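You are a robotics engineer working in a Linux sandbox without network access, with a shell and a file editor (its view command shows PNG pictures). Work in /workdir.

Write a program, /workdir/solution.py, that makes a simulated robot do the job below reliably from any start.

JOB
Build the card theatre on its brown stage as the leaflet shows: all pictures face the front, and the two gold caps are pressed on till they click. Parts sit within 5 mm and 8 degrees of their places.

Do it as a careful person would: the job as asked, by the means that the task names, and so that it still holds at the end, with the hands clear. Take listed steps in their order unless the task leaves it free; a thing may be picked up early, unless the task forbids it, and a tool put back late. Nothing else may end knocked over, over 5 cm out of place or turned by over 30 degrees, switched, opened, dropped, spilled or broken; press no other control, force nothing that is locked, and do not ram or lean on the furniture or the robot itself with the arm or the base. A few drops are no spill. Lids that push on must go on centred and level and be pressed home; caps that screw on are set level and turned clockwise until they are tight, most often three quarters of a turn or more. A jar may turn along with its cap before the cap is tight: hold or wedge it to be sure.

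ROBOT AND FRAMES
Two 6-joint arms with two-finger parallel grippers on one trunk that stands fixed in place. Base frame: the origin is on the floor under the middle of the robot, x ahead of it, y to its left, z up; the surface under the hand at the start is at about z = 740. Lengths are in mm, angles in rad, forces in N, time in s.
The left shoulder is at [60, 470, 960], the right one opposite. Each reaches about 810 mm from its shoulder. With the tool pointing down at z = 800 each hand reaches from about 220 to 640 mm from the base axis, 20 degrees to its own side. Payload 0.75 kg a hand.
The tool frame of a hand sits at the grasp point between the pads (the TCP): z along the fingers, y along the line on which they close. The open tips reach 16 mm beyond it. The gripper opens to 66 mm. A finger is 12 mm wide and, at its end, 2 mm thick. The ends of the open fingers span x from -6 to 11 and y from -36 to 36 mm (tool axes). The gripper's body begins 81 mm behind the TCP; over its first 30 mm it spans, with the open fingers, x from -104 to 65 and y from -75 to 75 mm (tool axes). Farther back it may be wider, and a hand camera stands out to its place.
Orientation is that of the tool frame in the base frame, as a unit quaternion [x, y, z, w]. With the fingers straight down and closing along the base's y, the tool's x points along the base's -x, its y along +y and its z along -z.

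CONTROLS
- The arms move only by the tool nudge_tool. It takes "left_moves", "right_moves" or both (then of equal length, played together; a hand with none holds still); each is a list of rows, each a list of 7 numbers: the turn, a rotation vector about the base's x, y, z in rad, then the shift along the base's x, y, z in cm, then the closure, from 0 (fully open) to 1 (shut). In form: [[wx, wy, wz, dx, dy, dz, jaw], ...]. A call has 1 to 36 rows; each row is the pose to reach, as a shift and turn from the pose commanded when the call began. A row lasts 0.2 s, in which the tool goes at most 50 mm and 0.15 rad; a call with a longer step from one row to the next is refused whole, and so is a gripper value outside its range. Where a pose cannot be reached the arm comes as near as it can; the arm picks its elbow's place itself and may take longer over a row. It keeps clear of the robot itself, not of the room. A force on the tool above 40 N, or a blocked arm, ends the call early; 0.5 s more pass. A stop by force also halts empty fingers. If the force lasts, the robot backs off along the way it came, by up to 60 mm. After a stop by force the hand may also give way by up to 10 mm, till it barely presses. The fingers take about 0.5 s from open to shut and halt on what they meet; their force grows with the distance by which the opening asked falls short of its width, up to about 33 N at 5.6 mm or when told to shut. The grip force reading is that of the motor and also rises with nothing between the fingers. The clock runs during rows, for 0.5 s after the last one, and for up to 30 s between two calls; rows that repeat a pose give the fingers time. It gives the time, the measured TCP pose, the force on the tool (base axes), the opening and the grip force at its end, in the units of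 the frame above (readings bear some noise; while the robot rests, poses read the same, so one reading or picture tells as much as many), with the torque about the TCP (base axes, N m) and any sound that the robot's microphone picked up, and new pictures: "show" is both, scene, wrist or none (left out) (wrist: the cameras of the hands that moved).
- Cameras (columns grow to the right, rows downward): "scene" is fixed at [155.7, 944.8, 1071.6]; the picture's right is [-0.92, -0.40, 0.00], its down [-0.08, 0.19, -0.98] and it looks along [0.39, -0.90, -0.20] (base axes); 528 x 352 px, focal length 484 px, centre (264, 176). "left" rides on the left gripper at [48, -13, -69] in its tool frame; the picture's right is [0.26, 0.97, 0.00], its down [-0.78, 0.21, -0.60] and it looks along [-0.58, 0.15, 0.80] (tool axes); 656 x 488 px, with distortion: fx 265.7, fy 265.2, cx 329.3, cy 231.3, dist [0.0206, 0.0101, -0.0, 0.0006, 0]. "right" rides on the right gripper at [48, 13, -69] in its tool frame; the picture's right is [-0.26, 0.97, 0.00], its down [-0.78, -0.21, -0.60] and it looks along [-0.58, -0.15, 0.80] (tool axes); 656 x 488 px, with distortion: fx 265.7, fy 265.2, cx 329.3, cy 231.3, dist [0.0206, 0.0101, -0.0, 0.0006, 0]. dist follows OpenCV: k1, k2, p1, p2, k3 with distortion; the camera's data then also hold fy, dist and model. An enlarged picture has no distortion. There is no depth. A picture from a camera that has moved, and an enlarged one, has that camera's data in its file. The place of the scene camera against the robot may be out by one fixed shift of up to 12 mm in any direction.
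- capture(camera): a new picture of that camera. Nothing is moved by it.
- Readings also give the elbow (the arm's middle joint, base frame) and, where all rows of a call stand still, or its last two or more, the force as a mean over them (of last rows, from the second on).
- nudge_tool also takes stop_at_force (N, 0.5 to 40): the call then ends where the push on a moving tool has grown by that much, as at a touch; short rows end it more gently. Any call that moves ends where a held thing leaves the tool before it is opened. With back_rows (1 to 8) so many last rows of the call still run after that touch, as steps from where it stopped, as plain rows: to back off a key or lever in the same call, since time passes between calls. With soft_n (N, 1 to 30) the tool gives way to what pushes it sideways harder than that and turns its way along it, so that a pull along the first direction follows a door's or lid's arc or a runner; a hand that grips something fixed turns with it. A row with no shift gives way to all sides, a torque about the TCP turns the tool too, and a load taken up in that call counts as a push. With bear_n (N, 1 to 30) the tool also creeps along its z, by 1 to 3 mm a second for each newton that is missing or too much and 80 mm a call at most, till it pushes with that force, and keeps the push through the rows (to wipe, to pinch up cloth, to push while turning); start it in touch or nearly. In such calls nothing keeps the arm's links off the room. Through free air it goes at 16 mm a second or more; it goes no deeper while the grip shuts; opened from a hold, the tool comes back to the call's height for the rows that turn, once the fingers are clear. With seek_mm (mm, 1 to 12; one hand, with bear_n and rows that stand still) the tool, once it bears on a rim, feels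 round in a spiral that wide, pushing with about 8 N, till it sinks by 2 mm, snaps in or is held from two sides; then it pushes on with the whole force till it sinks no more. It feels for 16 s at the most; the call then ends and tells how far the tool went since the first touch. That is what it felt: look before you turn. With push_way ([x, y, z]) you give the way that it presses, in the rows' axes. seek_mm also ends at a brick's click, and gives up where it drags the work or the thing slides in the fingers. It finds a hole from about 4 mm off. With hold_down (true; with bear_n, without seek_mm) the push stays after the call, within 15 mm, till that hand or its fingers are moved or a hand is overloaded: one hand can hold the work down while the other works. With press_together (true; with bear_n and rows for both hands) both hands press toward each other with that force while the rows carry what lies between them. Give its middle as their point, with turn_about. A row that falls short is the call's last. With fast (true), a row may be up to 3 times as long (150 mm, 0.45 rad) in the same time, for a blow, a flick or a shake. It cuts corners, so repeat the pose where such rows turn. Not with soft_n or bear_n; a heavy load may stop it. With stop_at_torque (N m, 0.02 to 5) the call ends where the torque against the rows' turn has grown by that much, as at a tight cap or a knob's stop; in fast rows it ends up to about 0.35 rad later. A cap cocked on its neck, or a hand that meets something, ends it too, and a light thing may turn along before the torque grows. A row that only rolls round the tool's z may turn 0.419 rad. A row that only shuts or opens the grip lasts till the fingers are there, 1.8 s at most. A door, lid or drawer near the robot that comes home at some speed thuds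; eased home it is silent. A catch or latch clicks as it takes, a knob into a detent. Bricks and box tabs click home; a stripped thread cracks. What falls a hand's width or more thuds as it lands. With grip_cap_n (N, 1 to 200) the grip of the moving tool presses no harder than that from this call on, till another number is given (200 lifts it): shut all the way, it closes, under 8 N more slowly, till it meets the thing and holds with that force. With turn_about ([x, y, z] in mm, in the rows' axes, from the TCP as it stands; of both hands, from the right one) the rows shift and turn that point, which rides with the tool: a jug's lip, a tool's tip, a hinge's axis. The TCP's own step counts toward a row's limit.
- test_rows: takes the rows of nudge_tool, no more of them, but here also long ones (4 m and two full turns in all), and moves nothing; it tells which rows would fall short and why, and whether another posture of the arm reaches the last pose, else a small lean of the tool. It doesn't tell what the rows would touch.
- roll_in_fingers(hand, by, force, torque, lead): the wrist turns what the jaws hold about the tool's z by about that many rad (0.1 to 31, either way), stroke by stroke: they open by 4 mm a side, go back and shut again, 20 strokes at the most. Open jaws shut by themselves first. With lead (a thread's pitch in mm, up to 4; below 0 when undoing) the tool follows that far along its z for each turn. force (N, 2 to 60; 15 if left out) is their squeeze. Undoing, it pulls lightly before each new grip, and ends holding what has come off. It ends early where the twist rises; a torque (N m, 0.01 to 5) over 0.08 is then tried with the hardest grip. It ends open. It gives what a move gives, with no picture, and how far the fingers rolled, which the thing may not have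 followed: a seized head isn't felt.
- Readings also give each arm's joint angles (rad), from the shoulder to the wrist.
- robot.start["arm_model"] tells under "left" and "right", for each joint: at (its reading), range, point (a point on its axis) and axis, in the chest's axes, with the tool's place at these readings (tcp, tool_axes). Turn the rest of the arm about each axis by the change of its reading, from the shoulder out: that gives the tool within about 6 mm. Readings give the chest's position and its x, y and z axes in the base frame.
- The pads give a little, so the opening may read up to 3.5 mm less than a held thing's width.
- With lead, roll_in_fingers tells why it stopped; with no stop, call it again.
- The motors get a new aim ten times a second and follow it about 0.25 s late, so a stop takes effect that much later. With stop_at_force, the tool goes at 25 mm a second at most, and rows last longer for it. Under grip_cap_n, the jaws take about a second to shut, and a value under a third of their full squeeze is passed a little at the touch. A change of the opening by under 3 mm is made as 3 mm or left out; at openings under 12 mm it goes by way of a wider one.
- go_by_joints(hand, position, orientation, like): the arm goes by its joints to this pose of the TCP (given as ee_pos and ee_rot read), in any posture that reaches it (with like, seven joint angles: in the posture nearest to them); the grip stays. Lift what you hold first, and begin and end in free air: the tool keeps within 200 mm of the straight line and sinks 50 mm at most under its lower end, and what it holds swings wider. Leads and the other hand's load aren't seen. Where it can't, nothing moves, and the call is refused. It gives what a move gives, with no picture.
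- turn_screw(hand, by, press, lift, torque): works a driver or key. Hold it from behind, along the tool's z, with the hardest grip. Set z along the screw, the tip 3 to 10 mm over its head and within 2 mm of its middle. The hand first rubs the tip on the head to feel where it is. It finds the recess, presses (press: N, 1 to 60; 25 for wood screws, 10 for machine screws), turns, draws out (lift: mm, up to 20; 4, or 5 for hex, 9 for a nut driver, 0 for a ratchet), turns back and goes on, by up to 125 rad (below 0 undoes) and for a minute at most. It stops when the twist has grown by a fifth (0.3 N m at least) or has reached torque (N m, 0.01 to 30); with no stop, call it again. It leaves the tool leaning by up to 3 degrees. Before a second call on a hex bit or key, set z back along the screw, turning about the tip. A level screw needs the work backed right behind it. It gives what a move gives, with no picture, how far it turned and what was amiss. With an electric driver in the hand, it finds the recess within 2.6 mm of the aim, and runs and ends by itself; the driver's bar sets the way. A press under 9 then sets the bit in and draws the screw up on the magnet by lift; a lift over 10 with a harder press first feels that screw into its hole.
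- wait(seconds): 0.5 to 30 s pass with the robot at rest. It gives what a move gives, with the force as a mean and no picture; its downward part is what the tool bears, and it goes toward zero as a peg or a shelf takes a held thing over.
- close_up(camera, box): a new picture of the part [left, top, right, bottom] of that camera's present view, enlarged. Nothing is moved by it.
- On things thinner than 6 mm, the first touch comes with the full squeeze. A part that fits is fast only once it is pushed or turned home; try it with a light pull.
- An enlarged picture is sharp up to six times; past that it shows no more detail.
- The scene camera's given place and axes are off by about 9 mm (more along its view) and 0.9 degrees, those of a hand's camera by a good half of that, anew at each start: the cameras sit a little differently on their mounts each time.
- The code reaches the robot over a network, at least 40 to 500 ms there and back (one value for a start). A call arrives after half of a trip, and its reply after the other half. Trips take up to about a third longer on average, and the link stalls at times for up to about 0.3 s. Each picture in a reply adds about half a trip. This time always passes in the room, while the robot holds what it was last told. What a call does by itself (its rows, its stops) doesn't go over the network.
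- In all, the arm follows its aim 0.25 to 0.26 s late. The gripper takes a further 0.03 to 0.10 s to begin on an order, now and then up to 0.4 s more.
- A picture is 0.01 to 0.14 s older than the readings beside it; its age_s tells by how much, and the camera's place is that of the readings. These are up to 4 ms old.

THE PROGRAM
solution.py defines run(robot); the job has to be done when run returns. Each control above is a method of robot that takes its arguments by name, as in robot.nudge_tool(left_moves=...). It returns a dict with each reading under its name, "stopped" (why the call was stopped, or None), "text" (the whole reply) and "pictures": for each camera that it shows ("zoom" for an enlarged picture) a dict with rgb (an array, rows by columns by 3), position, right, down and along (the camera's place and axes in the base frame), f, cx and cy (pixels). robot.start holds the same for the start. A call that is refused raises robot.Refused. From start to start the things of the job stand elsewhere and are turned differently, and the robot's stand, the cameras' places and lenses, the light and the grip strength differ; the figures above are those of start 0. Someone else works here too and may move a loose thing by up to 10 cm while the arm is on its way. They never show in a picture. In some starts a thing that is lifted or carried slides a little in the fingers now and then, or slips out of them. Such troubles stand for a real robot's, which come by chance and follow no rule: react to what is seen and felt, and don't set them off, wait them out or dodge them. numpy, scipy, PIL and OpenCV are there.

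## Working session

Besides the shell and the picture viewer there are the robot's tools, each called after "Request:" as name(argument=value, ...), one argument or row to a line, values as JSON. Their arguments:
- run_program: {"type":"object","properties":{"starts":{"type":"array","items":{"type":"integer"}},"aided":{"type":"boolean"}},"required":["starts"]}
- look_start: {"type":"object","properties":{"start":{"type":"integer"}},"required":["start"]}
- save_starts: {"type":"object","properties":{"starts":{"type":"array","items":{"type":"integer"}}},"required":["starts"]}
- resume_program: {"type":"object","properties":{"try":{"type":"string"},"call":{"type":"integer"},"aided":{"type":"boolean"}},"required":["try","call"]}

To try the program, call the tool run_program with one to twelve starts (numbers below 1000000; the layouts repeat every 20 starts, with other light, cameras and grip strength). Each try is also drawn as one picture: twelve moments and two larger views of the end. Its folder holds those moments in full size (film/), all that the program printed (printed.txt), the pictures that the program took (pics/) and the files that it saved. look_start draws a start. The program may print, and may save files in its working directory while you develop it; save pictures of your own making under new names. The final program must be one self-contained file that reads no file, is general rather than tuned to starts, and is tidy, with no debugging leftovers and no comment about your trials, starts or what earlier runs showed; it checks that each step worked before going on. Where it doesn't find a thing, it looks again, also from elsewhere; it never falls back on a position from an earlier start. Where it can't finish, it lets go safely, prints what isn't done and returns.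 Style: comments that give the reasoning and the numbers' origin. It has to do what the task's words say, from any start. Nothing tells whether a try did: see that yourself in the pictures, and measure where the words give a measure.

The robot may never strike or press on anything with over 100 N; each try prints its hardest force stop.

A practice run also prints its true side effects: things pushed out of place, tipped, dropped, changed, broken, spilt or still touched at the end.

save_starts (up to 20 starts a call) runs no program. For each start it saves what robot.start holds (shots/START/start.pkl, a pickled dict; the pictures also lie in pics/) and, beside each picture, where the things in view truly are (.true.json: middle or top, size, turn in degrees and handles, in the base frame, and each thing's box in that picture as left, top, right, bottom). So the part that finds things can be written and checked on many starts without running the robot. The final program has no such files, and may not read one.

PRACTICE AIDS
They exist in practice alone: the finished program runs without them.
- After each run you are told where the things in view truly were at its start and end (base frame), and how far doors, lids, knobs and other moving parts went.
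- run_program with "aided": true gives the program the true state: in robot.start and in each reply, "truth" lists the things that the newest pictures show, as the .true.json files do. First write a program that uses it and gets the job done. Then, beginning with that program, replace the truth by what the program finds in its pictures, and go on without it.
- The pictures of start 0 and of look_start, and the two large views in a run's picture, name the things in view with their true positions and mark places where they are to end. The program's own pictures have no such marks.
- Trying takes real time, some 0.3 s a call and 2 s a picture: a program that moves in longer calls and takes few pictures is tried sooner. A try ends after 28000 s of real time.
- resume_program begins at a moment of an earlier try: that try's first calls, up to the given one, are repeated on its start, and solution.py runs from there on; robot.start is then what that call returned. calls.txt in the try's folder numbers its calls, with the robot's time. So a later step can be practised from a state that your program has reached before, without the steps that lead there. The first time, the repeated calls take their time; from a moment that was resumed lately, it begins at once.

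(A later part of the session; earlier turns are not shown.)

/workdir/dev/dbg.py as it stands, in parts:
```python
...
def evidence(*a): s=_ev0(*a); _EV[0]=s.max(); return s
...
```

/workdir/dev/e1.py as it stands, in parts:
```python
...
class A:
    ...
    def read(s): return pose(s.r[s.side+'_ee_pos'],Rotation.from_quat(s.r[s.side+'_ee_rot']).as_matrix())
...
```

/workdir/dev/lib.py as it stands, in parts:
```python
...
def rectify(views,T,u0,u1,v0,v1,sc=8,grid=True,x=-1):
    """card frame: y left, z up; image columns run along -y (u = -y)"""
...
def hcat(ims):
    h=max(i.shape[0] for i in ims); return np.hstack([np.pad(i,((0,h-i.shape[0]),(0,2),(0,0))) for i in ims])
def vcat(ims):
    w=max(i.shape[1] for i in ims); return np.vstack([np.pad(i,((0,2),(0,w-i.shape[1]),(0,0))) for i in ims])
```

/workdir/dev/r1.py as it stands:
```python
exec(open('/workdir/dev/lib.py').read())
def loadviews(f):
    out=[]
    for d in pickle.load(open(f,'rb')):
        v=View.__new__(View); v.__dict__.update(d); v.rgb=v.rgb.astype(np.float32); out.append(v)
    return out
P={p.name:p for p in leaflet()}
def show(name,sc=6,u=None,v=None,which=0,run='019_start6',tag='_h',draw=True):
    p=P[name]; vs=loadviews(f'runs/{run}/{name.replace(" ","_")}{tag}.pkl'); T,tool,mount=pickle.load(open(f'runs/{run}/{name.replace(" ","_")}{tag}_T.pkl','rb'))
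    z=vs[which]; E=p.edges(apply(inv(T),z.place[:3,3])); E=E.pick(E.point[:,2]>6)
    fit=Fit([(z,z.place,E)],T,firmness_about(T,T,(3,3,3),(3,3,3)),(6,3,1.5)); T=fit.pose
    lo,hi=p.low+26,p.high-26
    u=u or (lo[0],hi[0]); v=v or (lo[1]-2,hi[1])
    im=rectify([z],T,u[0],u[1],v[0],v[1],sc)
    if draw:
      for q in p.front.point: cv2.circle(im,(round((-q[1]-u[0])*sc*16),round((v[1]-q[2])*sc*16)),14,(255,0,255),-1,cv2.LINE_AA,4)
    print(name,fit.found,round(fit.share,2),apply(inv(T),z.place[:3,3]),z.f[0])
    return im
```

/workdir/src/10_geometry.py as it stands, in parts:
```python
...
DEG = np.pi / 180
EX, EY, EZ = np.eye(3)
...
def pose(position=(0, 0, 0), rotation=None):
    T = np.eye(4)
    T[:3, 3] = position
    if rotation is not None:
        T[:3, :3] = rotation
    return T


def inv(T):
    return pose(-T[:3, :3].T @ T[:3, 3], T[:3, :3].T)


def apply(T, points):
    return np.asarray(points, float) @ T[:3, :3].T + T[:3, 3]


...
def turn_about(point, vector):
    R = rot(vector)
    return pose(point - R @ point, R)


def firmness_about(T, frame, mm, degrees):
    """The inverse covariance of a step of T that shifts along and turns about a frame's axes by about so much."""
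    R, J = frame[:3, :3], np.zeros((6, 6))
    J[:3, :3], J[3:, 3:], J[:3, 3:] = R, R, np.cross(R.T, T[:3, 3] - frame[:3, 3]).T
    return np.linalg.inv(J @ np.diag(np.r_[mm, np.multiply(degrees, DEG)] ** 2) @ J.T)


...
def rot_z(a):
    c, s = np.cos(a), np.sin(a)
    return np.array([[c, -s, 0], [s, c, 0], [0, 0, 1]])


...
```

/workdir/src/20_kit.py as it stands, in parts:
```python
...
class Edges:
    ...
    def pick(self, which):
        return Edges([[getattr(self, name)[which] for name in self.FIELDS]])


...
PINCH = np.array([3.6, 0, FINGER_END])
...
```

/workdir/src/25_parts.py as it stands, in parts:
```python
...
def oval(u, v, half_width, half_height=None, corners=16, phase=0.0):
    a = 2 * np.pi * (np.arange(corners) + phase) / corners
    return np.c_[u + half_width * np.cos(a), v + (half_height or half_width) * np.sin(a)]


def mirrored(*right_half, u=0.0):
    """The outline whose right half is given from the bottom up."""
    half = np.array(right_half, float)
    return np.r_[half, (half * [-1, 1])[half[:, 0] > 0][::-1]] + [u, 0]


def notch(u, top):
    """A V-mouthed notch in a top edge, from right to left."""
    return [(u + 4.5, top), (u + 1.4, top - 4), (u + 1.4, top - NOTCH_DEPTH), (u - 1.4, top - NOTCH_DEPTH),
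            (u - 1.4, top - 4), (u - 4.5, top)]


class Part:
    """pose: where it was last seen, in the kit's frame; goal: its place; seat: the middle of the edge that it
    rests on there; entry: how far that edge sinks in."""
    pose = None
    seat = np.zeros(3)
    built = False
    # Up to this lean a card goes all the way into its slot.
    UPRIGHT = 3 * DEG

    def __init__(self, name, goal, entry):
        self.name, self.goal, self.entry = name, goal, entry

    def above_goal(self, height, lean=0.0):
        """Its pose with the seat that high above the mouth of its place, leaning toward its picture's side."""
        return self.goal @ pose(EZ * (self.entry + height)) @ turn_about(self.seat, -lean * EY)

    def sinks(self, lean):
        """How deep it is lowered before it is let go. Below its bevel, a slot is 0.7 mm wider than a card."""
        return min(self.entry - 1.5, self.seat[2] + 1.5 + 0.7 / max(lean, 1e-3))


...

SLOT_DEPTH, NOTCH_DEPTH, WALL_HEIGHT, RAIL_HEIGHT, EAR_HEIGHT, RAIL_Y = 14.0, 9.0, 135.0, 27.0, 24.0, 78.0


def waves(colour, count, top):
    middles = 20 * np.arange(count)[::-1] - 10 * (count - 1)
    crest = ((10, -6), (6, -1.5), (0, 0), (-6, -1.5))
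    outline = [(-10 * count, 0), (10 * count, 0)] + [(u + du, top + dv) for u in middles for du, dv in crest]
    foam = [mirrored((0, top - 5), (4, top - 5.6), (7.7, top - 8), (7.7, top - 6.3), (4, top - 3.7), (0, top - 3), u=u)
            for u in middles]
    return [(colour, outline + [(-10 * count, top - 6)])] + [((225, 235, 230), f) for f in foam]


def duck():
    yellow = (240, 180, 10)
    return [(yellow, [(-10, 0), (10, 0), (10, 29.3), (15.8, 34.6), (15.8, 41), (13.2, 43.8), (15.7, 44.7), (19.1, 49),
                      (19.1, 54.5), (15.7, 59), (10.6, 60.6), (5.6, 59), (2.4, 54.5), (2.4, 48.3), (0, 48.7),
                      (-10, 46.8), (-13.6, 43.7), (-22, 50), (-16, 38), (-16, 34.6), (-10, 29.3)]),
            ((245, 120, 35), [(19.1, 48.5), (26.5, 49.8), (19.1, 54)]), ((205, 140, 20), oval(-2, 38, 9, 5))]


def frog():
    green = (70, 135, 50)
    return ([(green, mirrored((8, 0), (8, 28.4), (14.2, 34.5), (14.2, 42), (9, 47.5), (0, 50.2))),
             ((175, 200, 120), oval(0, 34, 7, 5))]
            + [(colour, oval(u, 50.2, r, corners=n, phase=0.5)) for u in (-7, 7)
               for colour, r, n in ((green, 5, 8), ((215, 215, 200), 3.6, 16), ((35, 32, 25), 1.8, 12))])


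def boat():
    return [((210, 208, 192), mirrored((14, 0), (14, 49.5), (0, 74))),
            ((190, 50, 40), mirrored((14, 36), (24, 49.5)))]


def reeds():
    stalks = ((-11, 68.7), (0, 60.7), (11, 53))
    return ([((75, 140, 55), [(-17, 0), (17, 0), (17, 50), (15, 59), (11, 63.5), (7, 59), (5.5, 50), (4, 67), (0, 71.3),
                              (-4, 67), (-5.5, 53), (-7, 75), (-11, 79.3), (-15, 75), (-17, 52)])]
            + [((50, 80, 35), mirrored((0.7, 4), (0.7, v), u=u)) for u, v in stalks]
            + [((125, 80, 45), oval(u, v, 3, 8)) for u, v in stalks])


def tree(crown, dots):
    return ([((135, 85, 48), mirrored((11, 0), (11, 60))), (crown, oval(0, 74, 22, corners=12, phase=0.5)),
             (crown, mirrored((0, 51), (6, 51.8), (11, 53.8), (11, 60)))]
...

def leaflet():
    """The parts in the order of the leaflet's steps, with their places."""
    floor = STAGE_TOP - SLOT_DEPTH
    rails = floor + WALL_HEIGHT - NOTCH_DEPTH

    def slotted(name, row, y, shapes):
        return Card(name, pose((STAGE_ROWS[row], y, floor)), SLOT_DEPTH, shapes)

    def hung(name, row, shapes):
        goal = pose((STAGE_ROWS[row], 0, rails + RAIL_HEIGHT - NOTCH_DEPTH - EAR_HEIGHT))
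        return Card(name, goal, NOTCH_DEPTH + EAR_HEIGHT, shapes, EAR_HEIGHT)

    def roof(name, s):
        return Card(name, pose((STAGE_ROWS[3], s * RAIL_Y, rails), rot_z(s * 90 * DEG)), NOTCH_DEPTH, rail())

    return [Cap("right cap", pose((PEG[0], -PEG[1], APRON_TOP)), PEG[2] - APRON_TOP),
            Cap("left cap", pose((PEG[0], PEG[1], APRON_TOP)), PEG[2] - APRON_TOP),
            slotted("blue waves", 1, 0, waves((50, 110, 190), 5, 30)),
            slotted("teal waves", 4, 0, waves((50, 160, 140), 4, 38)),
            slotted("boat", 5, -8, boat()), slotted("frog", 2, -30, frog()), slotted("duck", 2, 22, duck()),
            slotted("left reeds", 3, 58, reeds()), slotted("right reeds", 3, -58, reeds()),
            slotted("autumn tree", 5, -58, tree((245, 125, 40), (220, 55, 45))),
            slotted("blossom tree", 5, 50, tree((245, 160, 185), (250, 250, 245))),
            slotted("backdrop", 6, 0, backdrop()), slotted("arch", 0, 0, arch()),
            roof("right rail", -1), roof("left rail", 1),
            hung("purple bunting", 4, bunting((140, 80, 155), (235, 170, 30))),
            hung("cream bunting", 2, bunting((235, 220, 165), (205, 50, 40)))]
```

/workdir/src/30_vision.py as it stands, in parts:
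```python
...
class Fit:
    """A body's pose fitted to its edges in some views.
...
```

View /tmp/a.png

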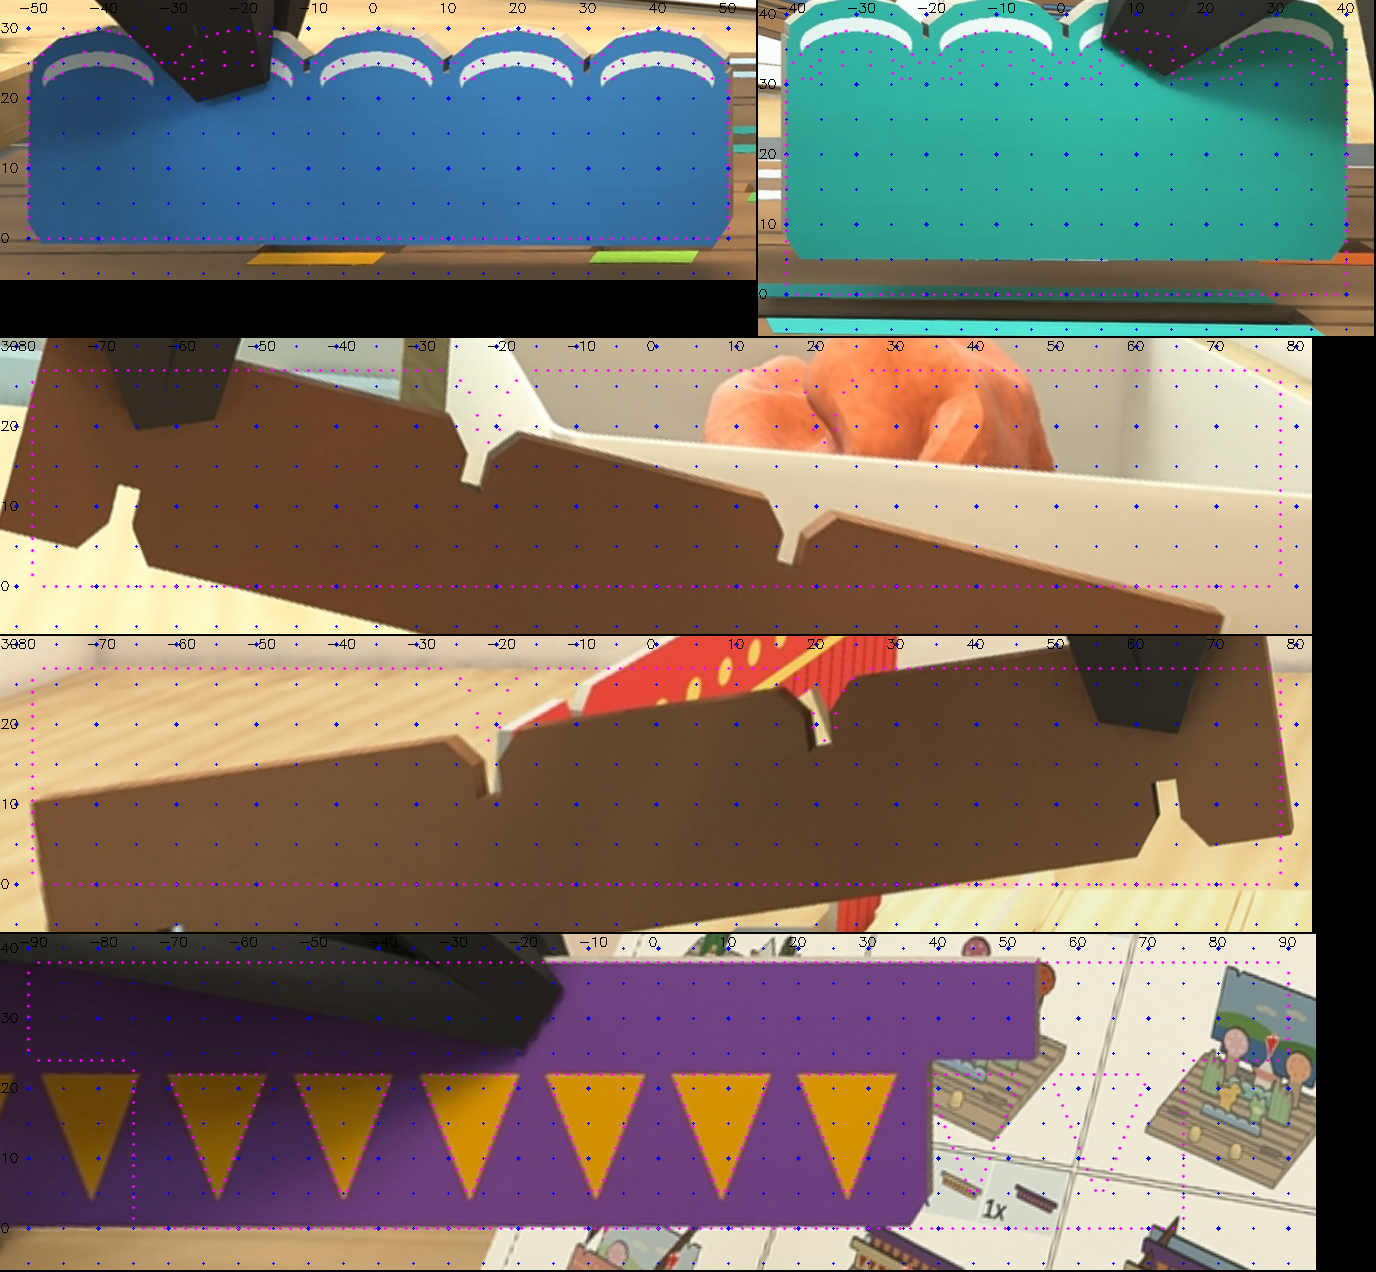

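```bash
cd /workdir && grep -n -A22 "== backdrop" runs/019_start6/printed.txt | grep -v " loc " | cut -c1-250; grep -A40 "== right rail" runs/019_start6/printed.txt | grep -v " loc " | cut -c1-250 | head -20; ls runs/019_start6/ov | grep -i rail | tr '\n' ' '
```

```text
223:== backdrop left tilt 56.0 [  0.   22.1 125.9] 0.0 3.0
227-  stand 102 221 0.80 [-0.8 -0.9  0.5 -0.1 -2.2  0.2]
228-  at grasp [-0.4 -0.7  0.  -0.3 -0.1 -0.6] t651 gap 15.3 gf 0.1 F [-11.8, -0.5, 0.3]
229-  closed [ 0.2 -0.1  0.2 -0.4 -0.  -0.7] t652 gap 1.6 gf 26.3 F [-11.2, -0.9, 1.6]
230-  lifted t654 gap 1.6 gf 26.0 F [0.4, -0.3, -4.0]
232-   meas 104 617 0.88 [(528, 476), (176, 141)] chg [ 1.1  0.5  0.2  1.6 -0.5  0.1] off plane -0.49 normal [ 0.3 57.3  1. ] to goal [-6.9 -3.5 32.4 -0.5 -2.9 -1. ] t664 gap 1.6 gf 26.0 F [-14.4, 9.0, -0.5]
234-   meas 106 535 0.81 [(480, 398), (182, 137)] chg [ 0.7 -0.4  0.4 -0.4  0.1  0.8] off plane -0.11 normal [-0.4 57.3  0.6] to goal [-0.3 -0.7 13.8  0.1 -3.8 -0.3] t670 gap 1.6 gf 26.0 F [15.8, -9.9, -3.0]
236-   meas 108 505 0.84 [(428, 370), (172, 135)] chg [ 0.8 -0.   0.3 -0.   0.1 -0.2] off plane -0.11 normal [-0.3 57.3  0.5] to goal [ 0.6 -0.7 12.6 -0.1 -4.  -0.3] t674 gap 1.6 gf 25.6 F [12.6, -7.7, -0.9]
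238-   meas 110 513 0.86 [(423, 371), (176, 142)] chg [ 0.1  0.1  0.5  0.4  0.  -0.3] off plane -0.17 normal [ 0.1 57.3  0.9] to goal [ 0.8 -4.4 12.8 -0.2 -3.9 -0.2] t679 gap 1.6 gf 26.0 F [-5.2, 2.7, 0.3]
239-  END 111 428 0.89 [-0.1 -2.4 -0.9 -0.3  3.7 -0.7] [([596.0, -17.0, 828.0], -91.0, 3, [761.0, 896.0])]
240-== arch right tilt 32.0 [  0.    2.1 120.7] 0.0 0.0
244-  stand 114 100 0.27 [ 0.  -0.2 -0.   0.1 -0.3 -0. ]
245-  at grasp [ 2.4 -4.1  1.   0.2 -0.3 -0.3] t710 gap 15.1 gf 0.0 F [13.8, -0.9, 4.7]
== right rail right tilt 7.999999999999981 [ -0.  -61.1  17. ] 0.0 0.0
  stand 127 23 0.53 [ 0.   0.5  0.  -0.   1.2  0. ]
  at grasp [-0.4  0.1 -0.7  0.   0.2  0. ] t789 gap 14.9 gf 0.1 F [0.1, -1.2, 1.9]
  closed [-0.6  0.1 -1.3  0.   0.2  0. ] t790 gap 1.6 gf 26.0 F [-3.6, -2.5, 3.1]
  lifted t792 gap 1.6 gf 26.0 F [-0.1, 0.7, -4.8]
   meas 129 90 0.36 [(224, 76), (25, 14)] chg [-0.5  0.6  0.7  1.2 -0.7  0.8] off plane 0.07 normal [  0.8 -57.3  -1.4] to goal [-1.8 -1.  25.6 -1.2 -0.1 -0.7] t803 gap 1.6 gf 25.7 F [-9.0, -9.2, -2.5]
   meas 131 206 0.83 [(225, 195), (24, 11)] chg [-0.8 -0.5 -4.5 -3.7  5.3  0.7] off plane -0.25 normal [  1.5 -57.2   2.2] to goal [-0.3  0.2 12.2  3.8  5.  -0.6] t810 gap 1.6 gf 25.8 F [6.9, 7.8, 1.9]
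   meas 133 213 0.86 [(219, 196), (28, 17)] chg [-1.2 -0.1 -0.4 -0.9 -0.1 -0.1] off plane -0.26 normal [  1.4 -57.2   3.1] to goal [ 1.6  0.4 14.9  0.8  0.2  0.6] t816 gap 1.6 gf 25.3 F [-1.2, -1.7, -1.8]
   meas 135 204 0.82 [(218, 190), (30, 14)] chg [ 0.5  0.1 -1.   0.1  0.1  0.2] off plane -0.15 normal [  1.6 -57.2   2.9] to goal [-0.   1.3 13.2 -0.7  0.3 -0.3] t822 gap 1.6 gf 26.0 F [-5.1, -6.4, -1.1]
   meas 137 199 0.82 [(217, 185), (27, 14)] chg [-0.1 -0.1  0.5  0.1 -0.  -0. ] off plane -0.22 normal [  1.6 -57.2   2.8] to goal [-1.  -0.6  9.9 -1.2  0.6  0. ] t827 gap 1.6 gf 26.0 F [9.4, 11.7, 0.2]
   meas 139 204 0.83 [(218, 189), (28, 15)] chg [-0.1  0.1 -0.8 -0.   0.  -0.1] off plane -0.09 normal [  1.5 -57.2   2.9] to goal [-1.   0.6 12.2  0.6 -0.4 -0.4] t833 gap 1.6 gf 26.1 F [6.9, 7.0, 0.7]
   meas 141 201 0.84 [(210, 185), (30, 16)] chg [-0.3  0.  -0.3  0.1 -0.1  0.2] off plane -0.04 normal [  1.7 -57.2   2.8] to goal [ 1.7  0.2  7.8 -0.2  0.1 -0.4] t838 gap 1.6 gf 25.9 F [-8.2, -7.7, 0.6]
   meas 143 193 0.85 [(202, 183), (26, 10)] chg [ 0.1  0.  -0.4 -0.  -2.4  0. ] off plane 0.01 normal [  1.5 -57.2   2.9] to goal [ 2.3  0.   4.8 -0.1 -2.6 -0.4] t844 gap 1.6 gf 26.2 F [6.6, 6.2, 2.8]
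  END 144 12 0.05 [ 0.4  0.   0.   0.1 -1.8 -0.1] [([500.0, 257.0, 773.0], -90.0, 0, [760.0, 787.0]), ([535.0, -93.0, 842.0], 179.0, 45, [777.0, 907.0])]
== left rail left tilt 7.999999999999981 [-0.  61.1 17. ] 0.0 0.0
  stand 146 33 0.54 [ 0.  -1.1  0.1  0.   1.  -0.1]
  at grasp [-0.2 -0.5  0.1  0.2  0.9 -0.6] t876 gap 14.8 gf 0.0 F [-8.1, 1.3, 1.2]
  closed [-0.2 -0.4  0.1  0.1  0.9 -0.5] t878 gap 1.6 gf 26.4 F [-4.7, 0.9, 2.7]
  lifted t880 gap 1.6 gf 26.3 F [1.3, -2.7, -8.0]
   meas 148 31 0.12 [(225, 15), (33, 16)] chg [ 1.4 -0.6  0.9  1.4 -0.1  1.8] off plane 0.13 normal [-1.5 57.3  0.4] to goal [ 0.5 10.8 32.3  3.9 -3.3  0.7] t889 gap 1.6 gf 25.7 F [-9.9, 13.0, -2.6]
129_right_rail.jpg 131_right_rail.jpg 133_right_rail.jpg 135_right_rail.jpg 137_right_rail.jpg 139_right_rail.jpg 141_right_rail.jpg 143_right_rail.jpg 148_left_rail.jpg 150_left_rail.jpg 152_left_rail.jpg 154_left_rail.jpg 156_left_rail.jpg 158_left_rail.jpg 160_left_rail.jpg 
```

```bash
cd /workdir && cat > /tmp/t.py <<'EOF'
exec(open('/workdir/dev/r1.py').read())
im=vcat([hcat([show(n,5) for n in ('boat','frog','duck','blossom tree','autumn tree')]),hcat([show('backdrop',9,(-104,-66),(-4,24)),show('backdrop',9,(66,104),(-4,24)),show('backdrop',9,(66,104),(112,140))])])
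cv2.imwrite('/tmp/a.png',im)
EOF
rm -f /tmp/a.png; python3 /tmp/t.py; cat runs/019_start6/pics/020_*.json | cut -c1-600; ls runs/019_start6/pics | sed -n 20,30p
```

```text
boat 127 0.91 [-79.46 141.08  94.91] 803.0
frog 94 0.68 [-39.56 134.29 114.54] 999.2
duck 72 0.68 [ -37.8  -149.85   95.85] 931.4
blossom tree 201 0.87 [ -96.17 -106.65  115.96] 684.9
autumn tree 197 0.95 [-94.69 101.66 129.08] 652.5
backdrop 486 0.74 [-216.34 -136.34  238.96] 748.9
backdrop 486 0.74 [-216.34 -136.34  238.96] 748.9
backdrop 486 0.74 [-216.34 -136.34  238.96] 748.9
029_left.png
040_left.json
040_left.png
041_zoom.json
041_zoom.png
046_left.json
046_left.png
047_zoom.json
047_zoom.png
051_left.json
051_left.pngcat: 'runs/019_start6/pics/020_*.json': No such file or directory
```

View /tmp/a.png

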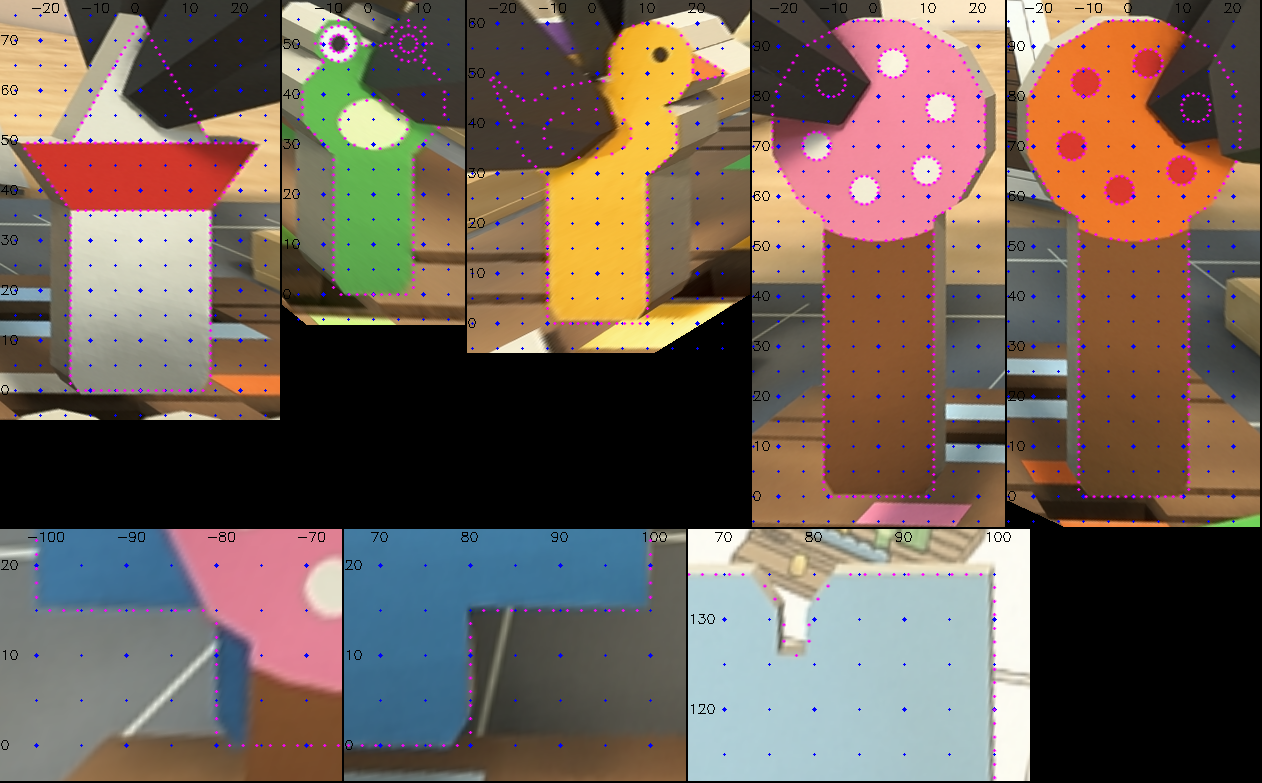

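```bash
cd /workdir && cat runs/019_start6/pics/041_zoom.json runs/019_start6/pics/040_left.json | tr -d ' \n' | cut -c1-900; echo; python3 - <<'EOF'
import re
s=open('src/25_parts.py').read()
a=s.index('def notch(u, top):'); b=s.index('class Part:')
s=s[:a]+'''def notch(u, top):
    """A V-mouthed notch in a top edge, from right to left."""
    return [(u + 4.6, top), (u + 1.3, top - 4), (u + 1.3, top - NOTCH_DEPTH), (u - 1.3, top - NOTCH_DEPTH),
            (u - 1.3, top - 4), (u - 4.6, top)]


def heel(u):
    """The chamfered lower right corner of a card."""
    return [(u - 2, 0), (u, 3)]


'''+s[b:]
a=s.index('def waves(colour'); 
s=s[:a]+'''def waves(colour, count, top):
    middles = 20 * np.arange(count)[::-1] - 10 * (count - 1)
    crest = ((10, -5.2), (7.4, -2.4), (4, -0.6), (0, 0), (-4, -0.6), (-7.4, -2.4))
    outline = mirrored(*heel(10 * count), *[(u + du, top + dv) for u in middles for du, dv in crest if u + du >= 0])
    foam = mirrored((0, -5.4), (4, -5.8), (7.9, -7.8), (7, -5.6), (4, -3.8), (0, -3.2))
    return [(colour, outline)] + [((225, 235, 230), foam + (u, top)) for u in middles]


def duck():
    outline = [(-10, 3), (-8, 0), *heel(10), (10, 29.3), (15.8, 34.6), (15.8, 41), (13.2, 43.8), (15.7, 44.7),
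               (19.1, 49), (19.1, 54.5), (15.7, 59), (10.6, 60.6), (5.6, 59), (2.4, 54.5), (2.4, 48.3), (0, 48.7),
               (-10, 46.8), (-13.6, 43.7), (-22, 50), (-16, 38), (-16, 34.6), (-10, 29.3)]
    return [((240, 185, 30), outline), ((245, 120, 35), [(19.1, 48.5), (26.5, 49.8), (19.1, 54)]),
            ((205, 140, 20), oval(-2, 38, 9, 5))]


def frog():
    green = (70, 135, 50)
    return ([(green, mirrored(*heel(8), (8, 28.4), (14.2, 34.5), (14.2, 42), (9, 47.5), (0, 50.2))),
             ((175, 200, 120), oval(0, 34, 7, 5))]
            + [(colour, oval(u, 50.2, r, corners=n, phase=0.5)) for u in (-7, 7)
               for colour, r, n in ((green, 5, 8), ((215, 215, 200), 3.6, 16), ((35, 32, 25), 1.8, 12))])


def boat():
    return [((210, 208, 192), mirrored(*heel(14), (14, 49.5), (0, 74))),
            ((190, 50, 40), mirrored((14, 36), (24, 49.5)))]


def reeds():
    stalks = ((-11, 68.7), (0, 60.7), (11, 53))
    outline = [(-17, 3), (-15, 0), *heel(17), (17, 50), (15, 59), (11, 63.5), (7, 59), (5.5, 50), (4, 67), (0, 71.3),
               (-4, 67), (-5.5, 53), (-7, 75), (-11, 79.3), (-15, 75), (-17, 52)]
    return ([((75, 140, 55), outline)] + [((50, 80, 35), mirrored((0.7, 4), (0.7, v), u=u)) for u, v in stalks]
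            + [((125, 80, 45), oval(u, v, 3, 8)) for u, v in stalks])


def tree(crown, dots):
    return ([((135, 85, 48), mirrored(*heel(11), (11, 60))), (crown, oval(0, 74, 22, corners=12, phase=0.5)),
             (crown, mirrored((0, 51), (6, 51.8), (11, 53.8), (11, 60)))]
            + [(dots, oval(u, v, 2.9)) for u, v in oval(0, 74, 13, corners=6, phase=0.287)])


def backdrop():
    top = [(100, WALL_HEIGHT)] + notch(RAIL_Y, WALL_HEIGHT)
    return [((185, 220, 238), mirrored((100, 40), *top)),
            ((120, 185, 70), [(-100, 40), (100, 40), (100, 55), (80, 59.6), (60, 61), (40, 59.6), (22, 56), (11, 52),
                              (0, 58.7), (-25, 66.8), (-50, 69.4), (-75, 66.8), (-100, 58.7)]),
            ((60, 135, 190), mirrored(*heel(80), (80, 15.3), (100, 15.3), (100, 40)))]


def arch():
    return ([((225, 55, 45), mirrored((0, 100), (40, 100), (65, 70), (65, 3), (67, 0), *heel(95), (95, 15.3),
                                      (100, 15.3), (100, WALL_HEIGHT), *notch(RAIL_Y, WALL_HEIGHT))),
             ((250, 200, 70), mirrored((100, 108), (100, 111)))]
            + [((250, 200, 70), oval(u, 120, 3)) for u in range(-60, 61, 15)])


def rail():
    under = [(u, -v) for u, v in notch(WALL_X, 0)[::-1]]
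    return [((125, 82, 48), mirrored(*under, (78, 0), (78, RAIL_HEIGHT), *notch(21, RAIL_HEIGHT)))]


def bunting(colour, flags):
    return ([(colour, mirrored(*heel(75), (75, EAR_HEIGHT), (90, EAR_HEIGHT), (90, 38)))]
            + [(flags, mirrored((0, 4), (7, 22), u=u)) for u in range(-63, 64, 18)])


'''+s[s.index('def leaflet():'):]
s=s.replace("rails = floor + WALL_HEIGHT - NOTCH_DEPTH","rails = floor + WALL_HEIGHT - 2 * NOTCH_DEPTH").replace("rot_z(s * 90 * DEG)), NOTCH_DEPTH, rail())","rot_z(s * 90 * DEG)), 2 * NOTCH_DEPTH, rail())")
s=s.replace("SLOT_DEPTH, NOTCH_DEPTH, WALL_HEIGHT, RAIL_HEIGHT, EAR_HEIGHT, RAIL_Y = 14.0, 9.0, 135.0, 27.0, 24.0, 78.0","SLOT_DEPTH, NOTCH_DEPTH, WALL_HEIGHT, RAIL_HEIGHT, EAR_HEIGHT = 14.0, 9.0, 135.0, 27.0, 24.0\n# From the roof's middle to the walls and to the rails.\nWALL_X, RAIL_Y = 63.0, 78.0")
open('src/25_parts.py','w').write(s)
EOF
cat > /tmp/t.py <<'EOF'
exec(open('/workdir/dev/r1.py').read())
def glob_fit(name,tag='_h'):
    p=P[name]; vs=loadviews(f'runs/019_start6/{name.replace(" ","_")}{tag}.pkl'); T,tool,mount=pickle.load(open(f'runs/019_start6/{name.replace(" ","_")}{tag}_T.pkl','rb'))
    z=vs[0]; pinch=apply(tool,PINCH); pv=apply(inv(T),pinch); lever=np.linalg.norm(p.points-pv,axis=1).max()
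    t0=time.time()
    out=[]
    for mm,deg,pitch in ((6,18,2),(40,18,4)):
        steps=[(y,zz,a) for y in np.arange(-mm,mm+.1,pitch) for zz in np.arange(-min(mm,12),min(mm,12)+.1,pitch) for a in np.arange(-deg*DEG,deg*DEG,1.5*pitch/lever)]
        poses=np.array([T@pose((0,y,zz))@turn_about(pv,a*EX) for y,zz,a in steps])
        sc=np.concatenate([evidence(z,p.front,some,lambda q:np.linalg.norm(q-pv,axis=1)<12,.7*pitch) for some in np.array_split(poses,len(poses)//3000+1)])
        i=sc.argmax(); E=p.front.pick(np.linalg.norm(p.front.point-pv,axis=1)>14)
        fit=Fit([(z,z.place,E)],poses[i],firmness_about(T,T,(3,3,3),(3,3,3)),(6,3,1.5))
        print(name,len(steps),round(sc.max(),2),np.array(steps[i])*[1,1,1/DEG],fit.found,round(fit.share,2),round(time.time()-t0,1)); out.append(fit)
    fit=max(out,key=lambda f:f.found); T=fit.pose; lo,hi=p.low+26,p.high-26; s=6
    im=rectify([z],T,lo[0],hi[0],lo[1],hi[1],s,grid=False)
    for q in p.front.point: cv2.circle(im,(round((-q[1]-lo[0])*s*16),round((hi[1]-q[2])*s*16)),12,(255,0,255),-1,cv2.LINE_AA,4)
    return im
cv2.imwrite('/tmp/a.png',vcat([hcat([glob_fit('blue waves'),glob_fit('teal waves')]),glob_fit('left rail'),glob_fit('right rail'),glob_fit('purple bunting')]))
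EOF
rm -f /tmp/a.png; python3 /tmp/t.py
```

```text
{"position":[322.1,-102.2,868.7],"right":[-0.3788,0.9082,0.1781],"down":[0.1088,-0.1474,0.9831],"along":[0.9191,0.3919,-0.0429],"f":1066.1,"cx":233.5,"cy":529.2,"age_s":0.034}{"position":[475.7,72.6,880.8],"right":[0.9602,0.2556,-0.1127],"down":[0.2427,-0.5637,0.7895],"along":[0.1383,-0.7854,-0.6033],"f":265.7,"cx":329.3,"cy":231.3,"fy":265.2,"dist":[0.0206,0.0101,-0.0,0.0006,0],"model":"radial","age_s":0.032}

blue waves 784 0.55 [ 0.    0.   -1.28] 135 0.9 0.1
blue waves 1176 0.45 [0.   0.   1.11] 135 0.9 0.2
teal waves 588 0.68 [ 0.    6.   -2.39] 115 0.93 0.1
teal waves 882 0.56 [0.   8.   0.73] 66 0.53 0.1
left rail 1421 0.78 [ 2.    0.   11.91] 189 0.83 0.1
left rail 2205 0.83 [ 4.    0.   11.91] 189 0.83 0.3
right rail 1470 0.88 [ 0.    4.   -8.17] 215 0.94 0.1
right rail 2205 0.86 [ 0.    4.   -8.17] 215 0.94 0.3
purple bunting 1127 0.52 [ 0.    0.   -0.11] 292 0.6 0.1
purple bunting 1764 0.65 [36.    0.    1.51] 415 0.89 0.3
```

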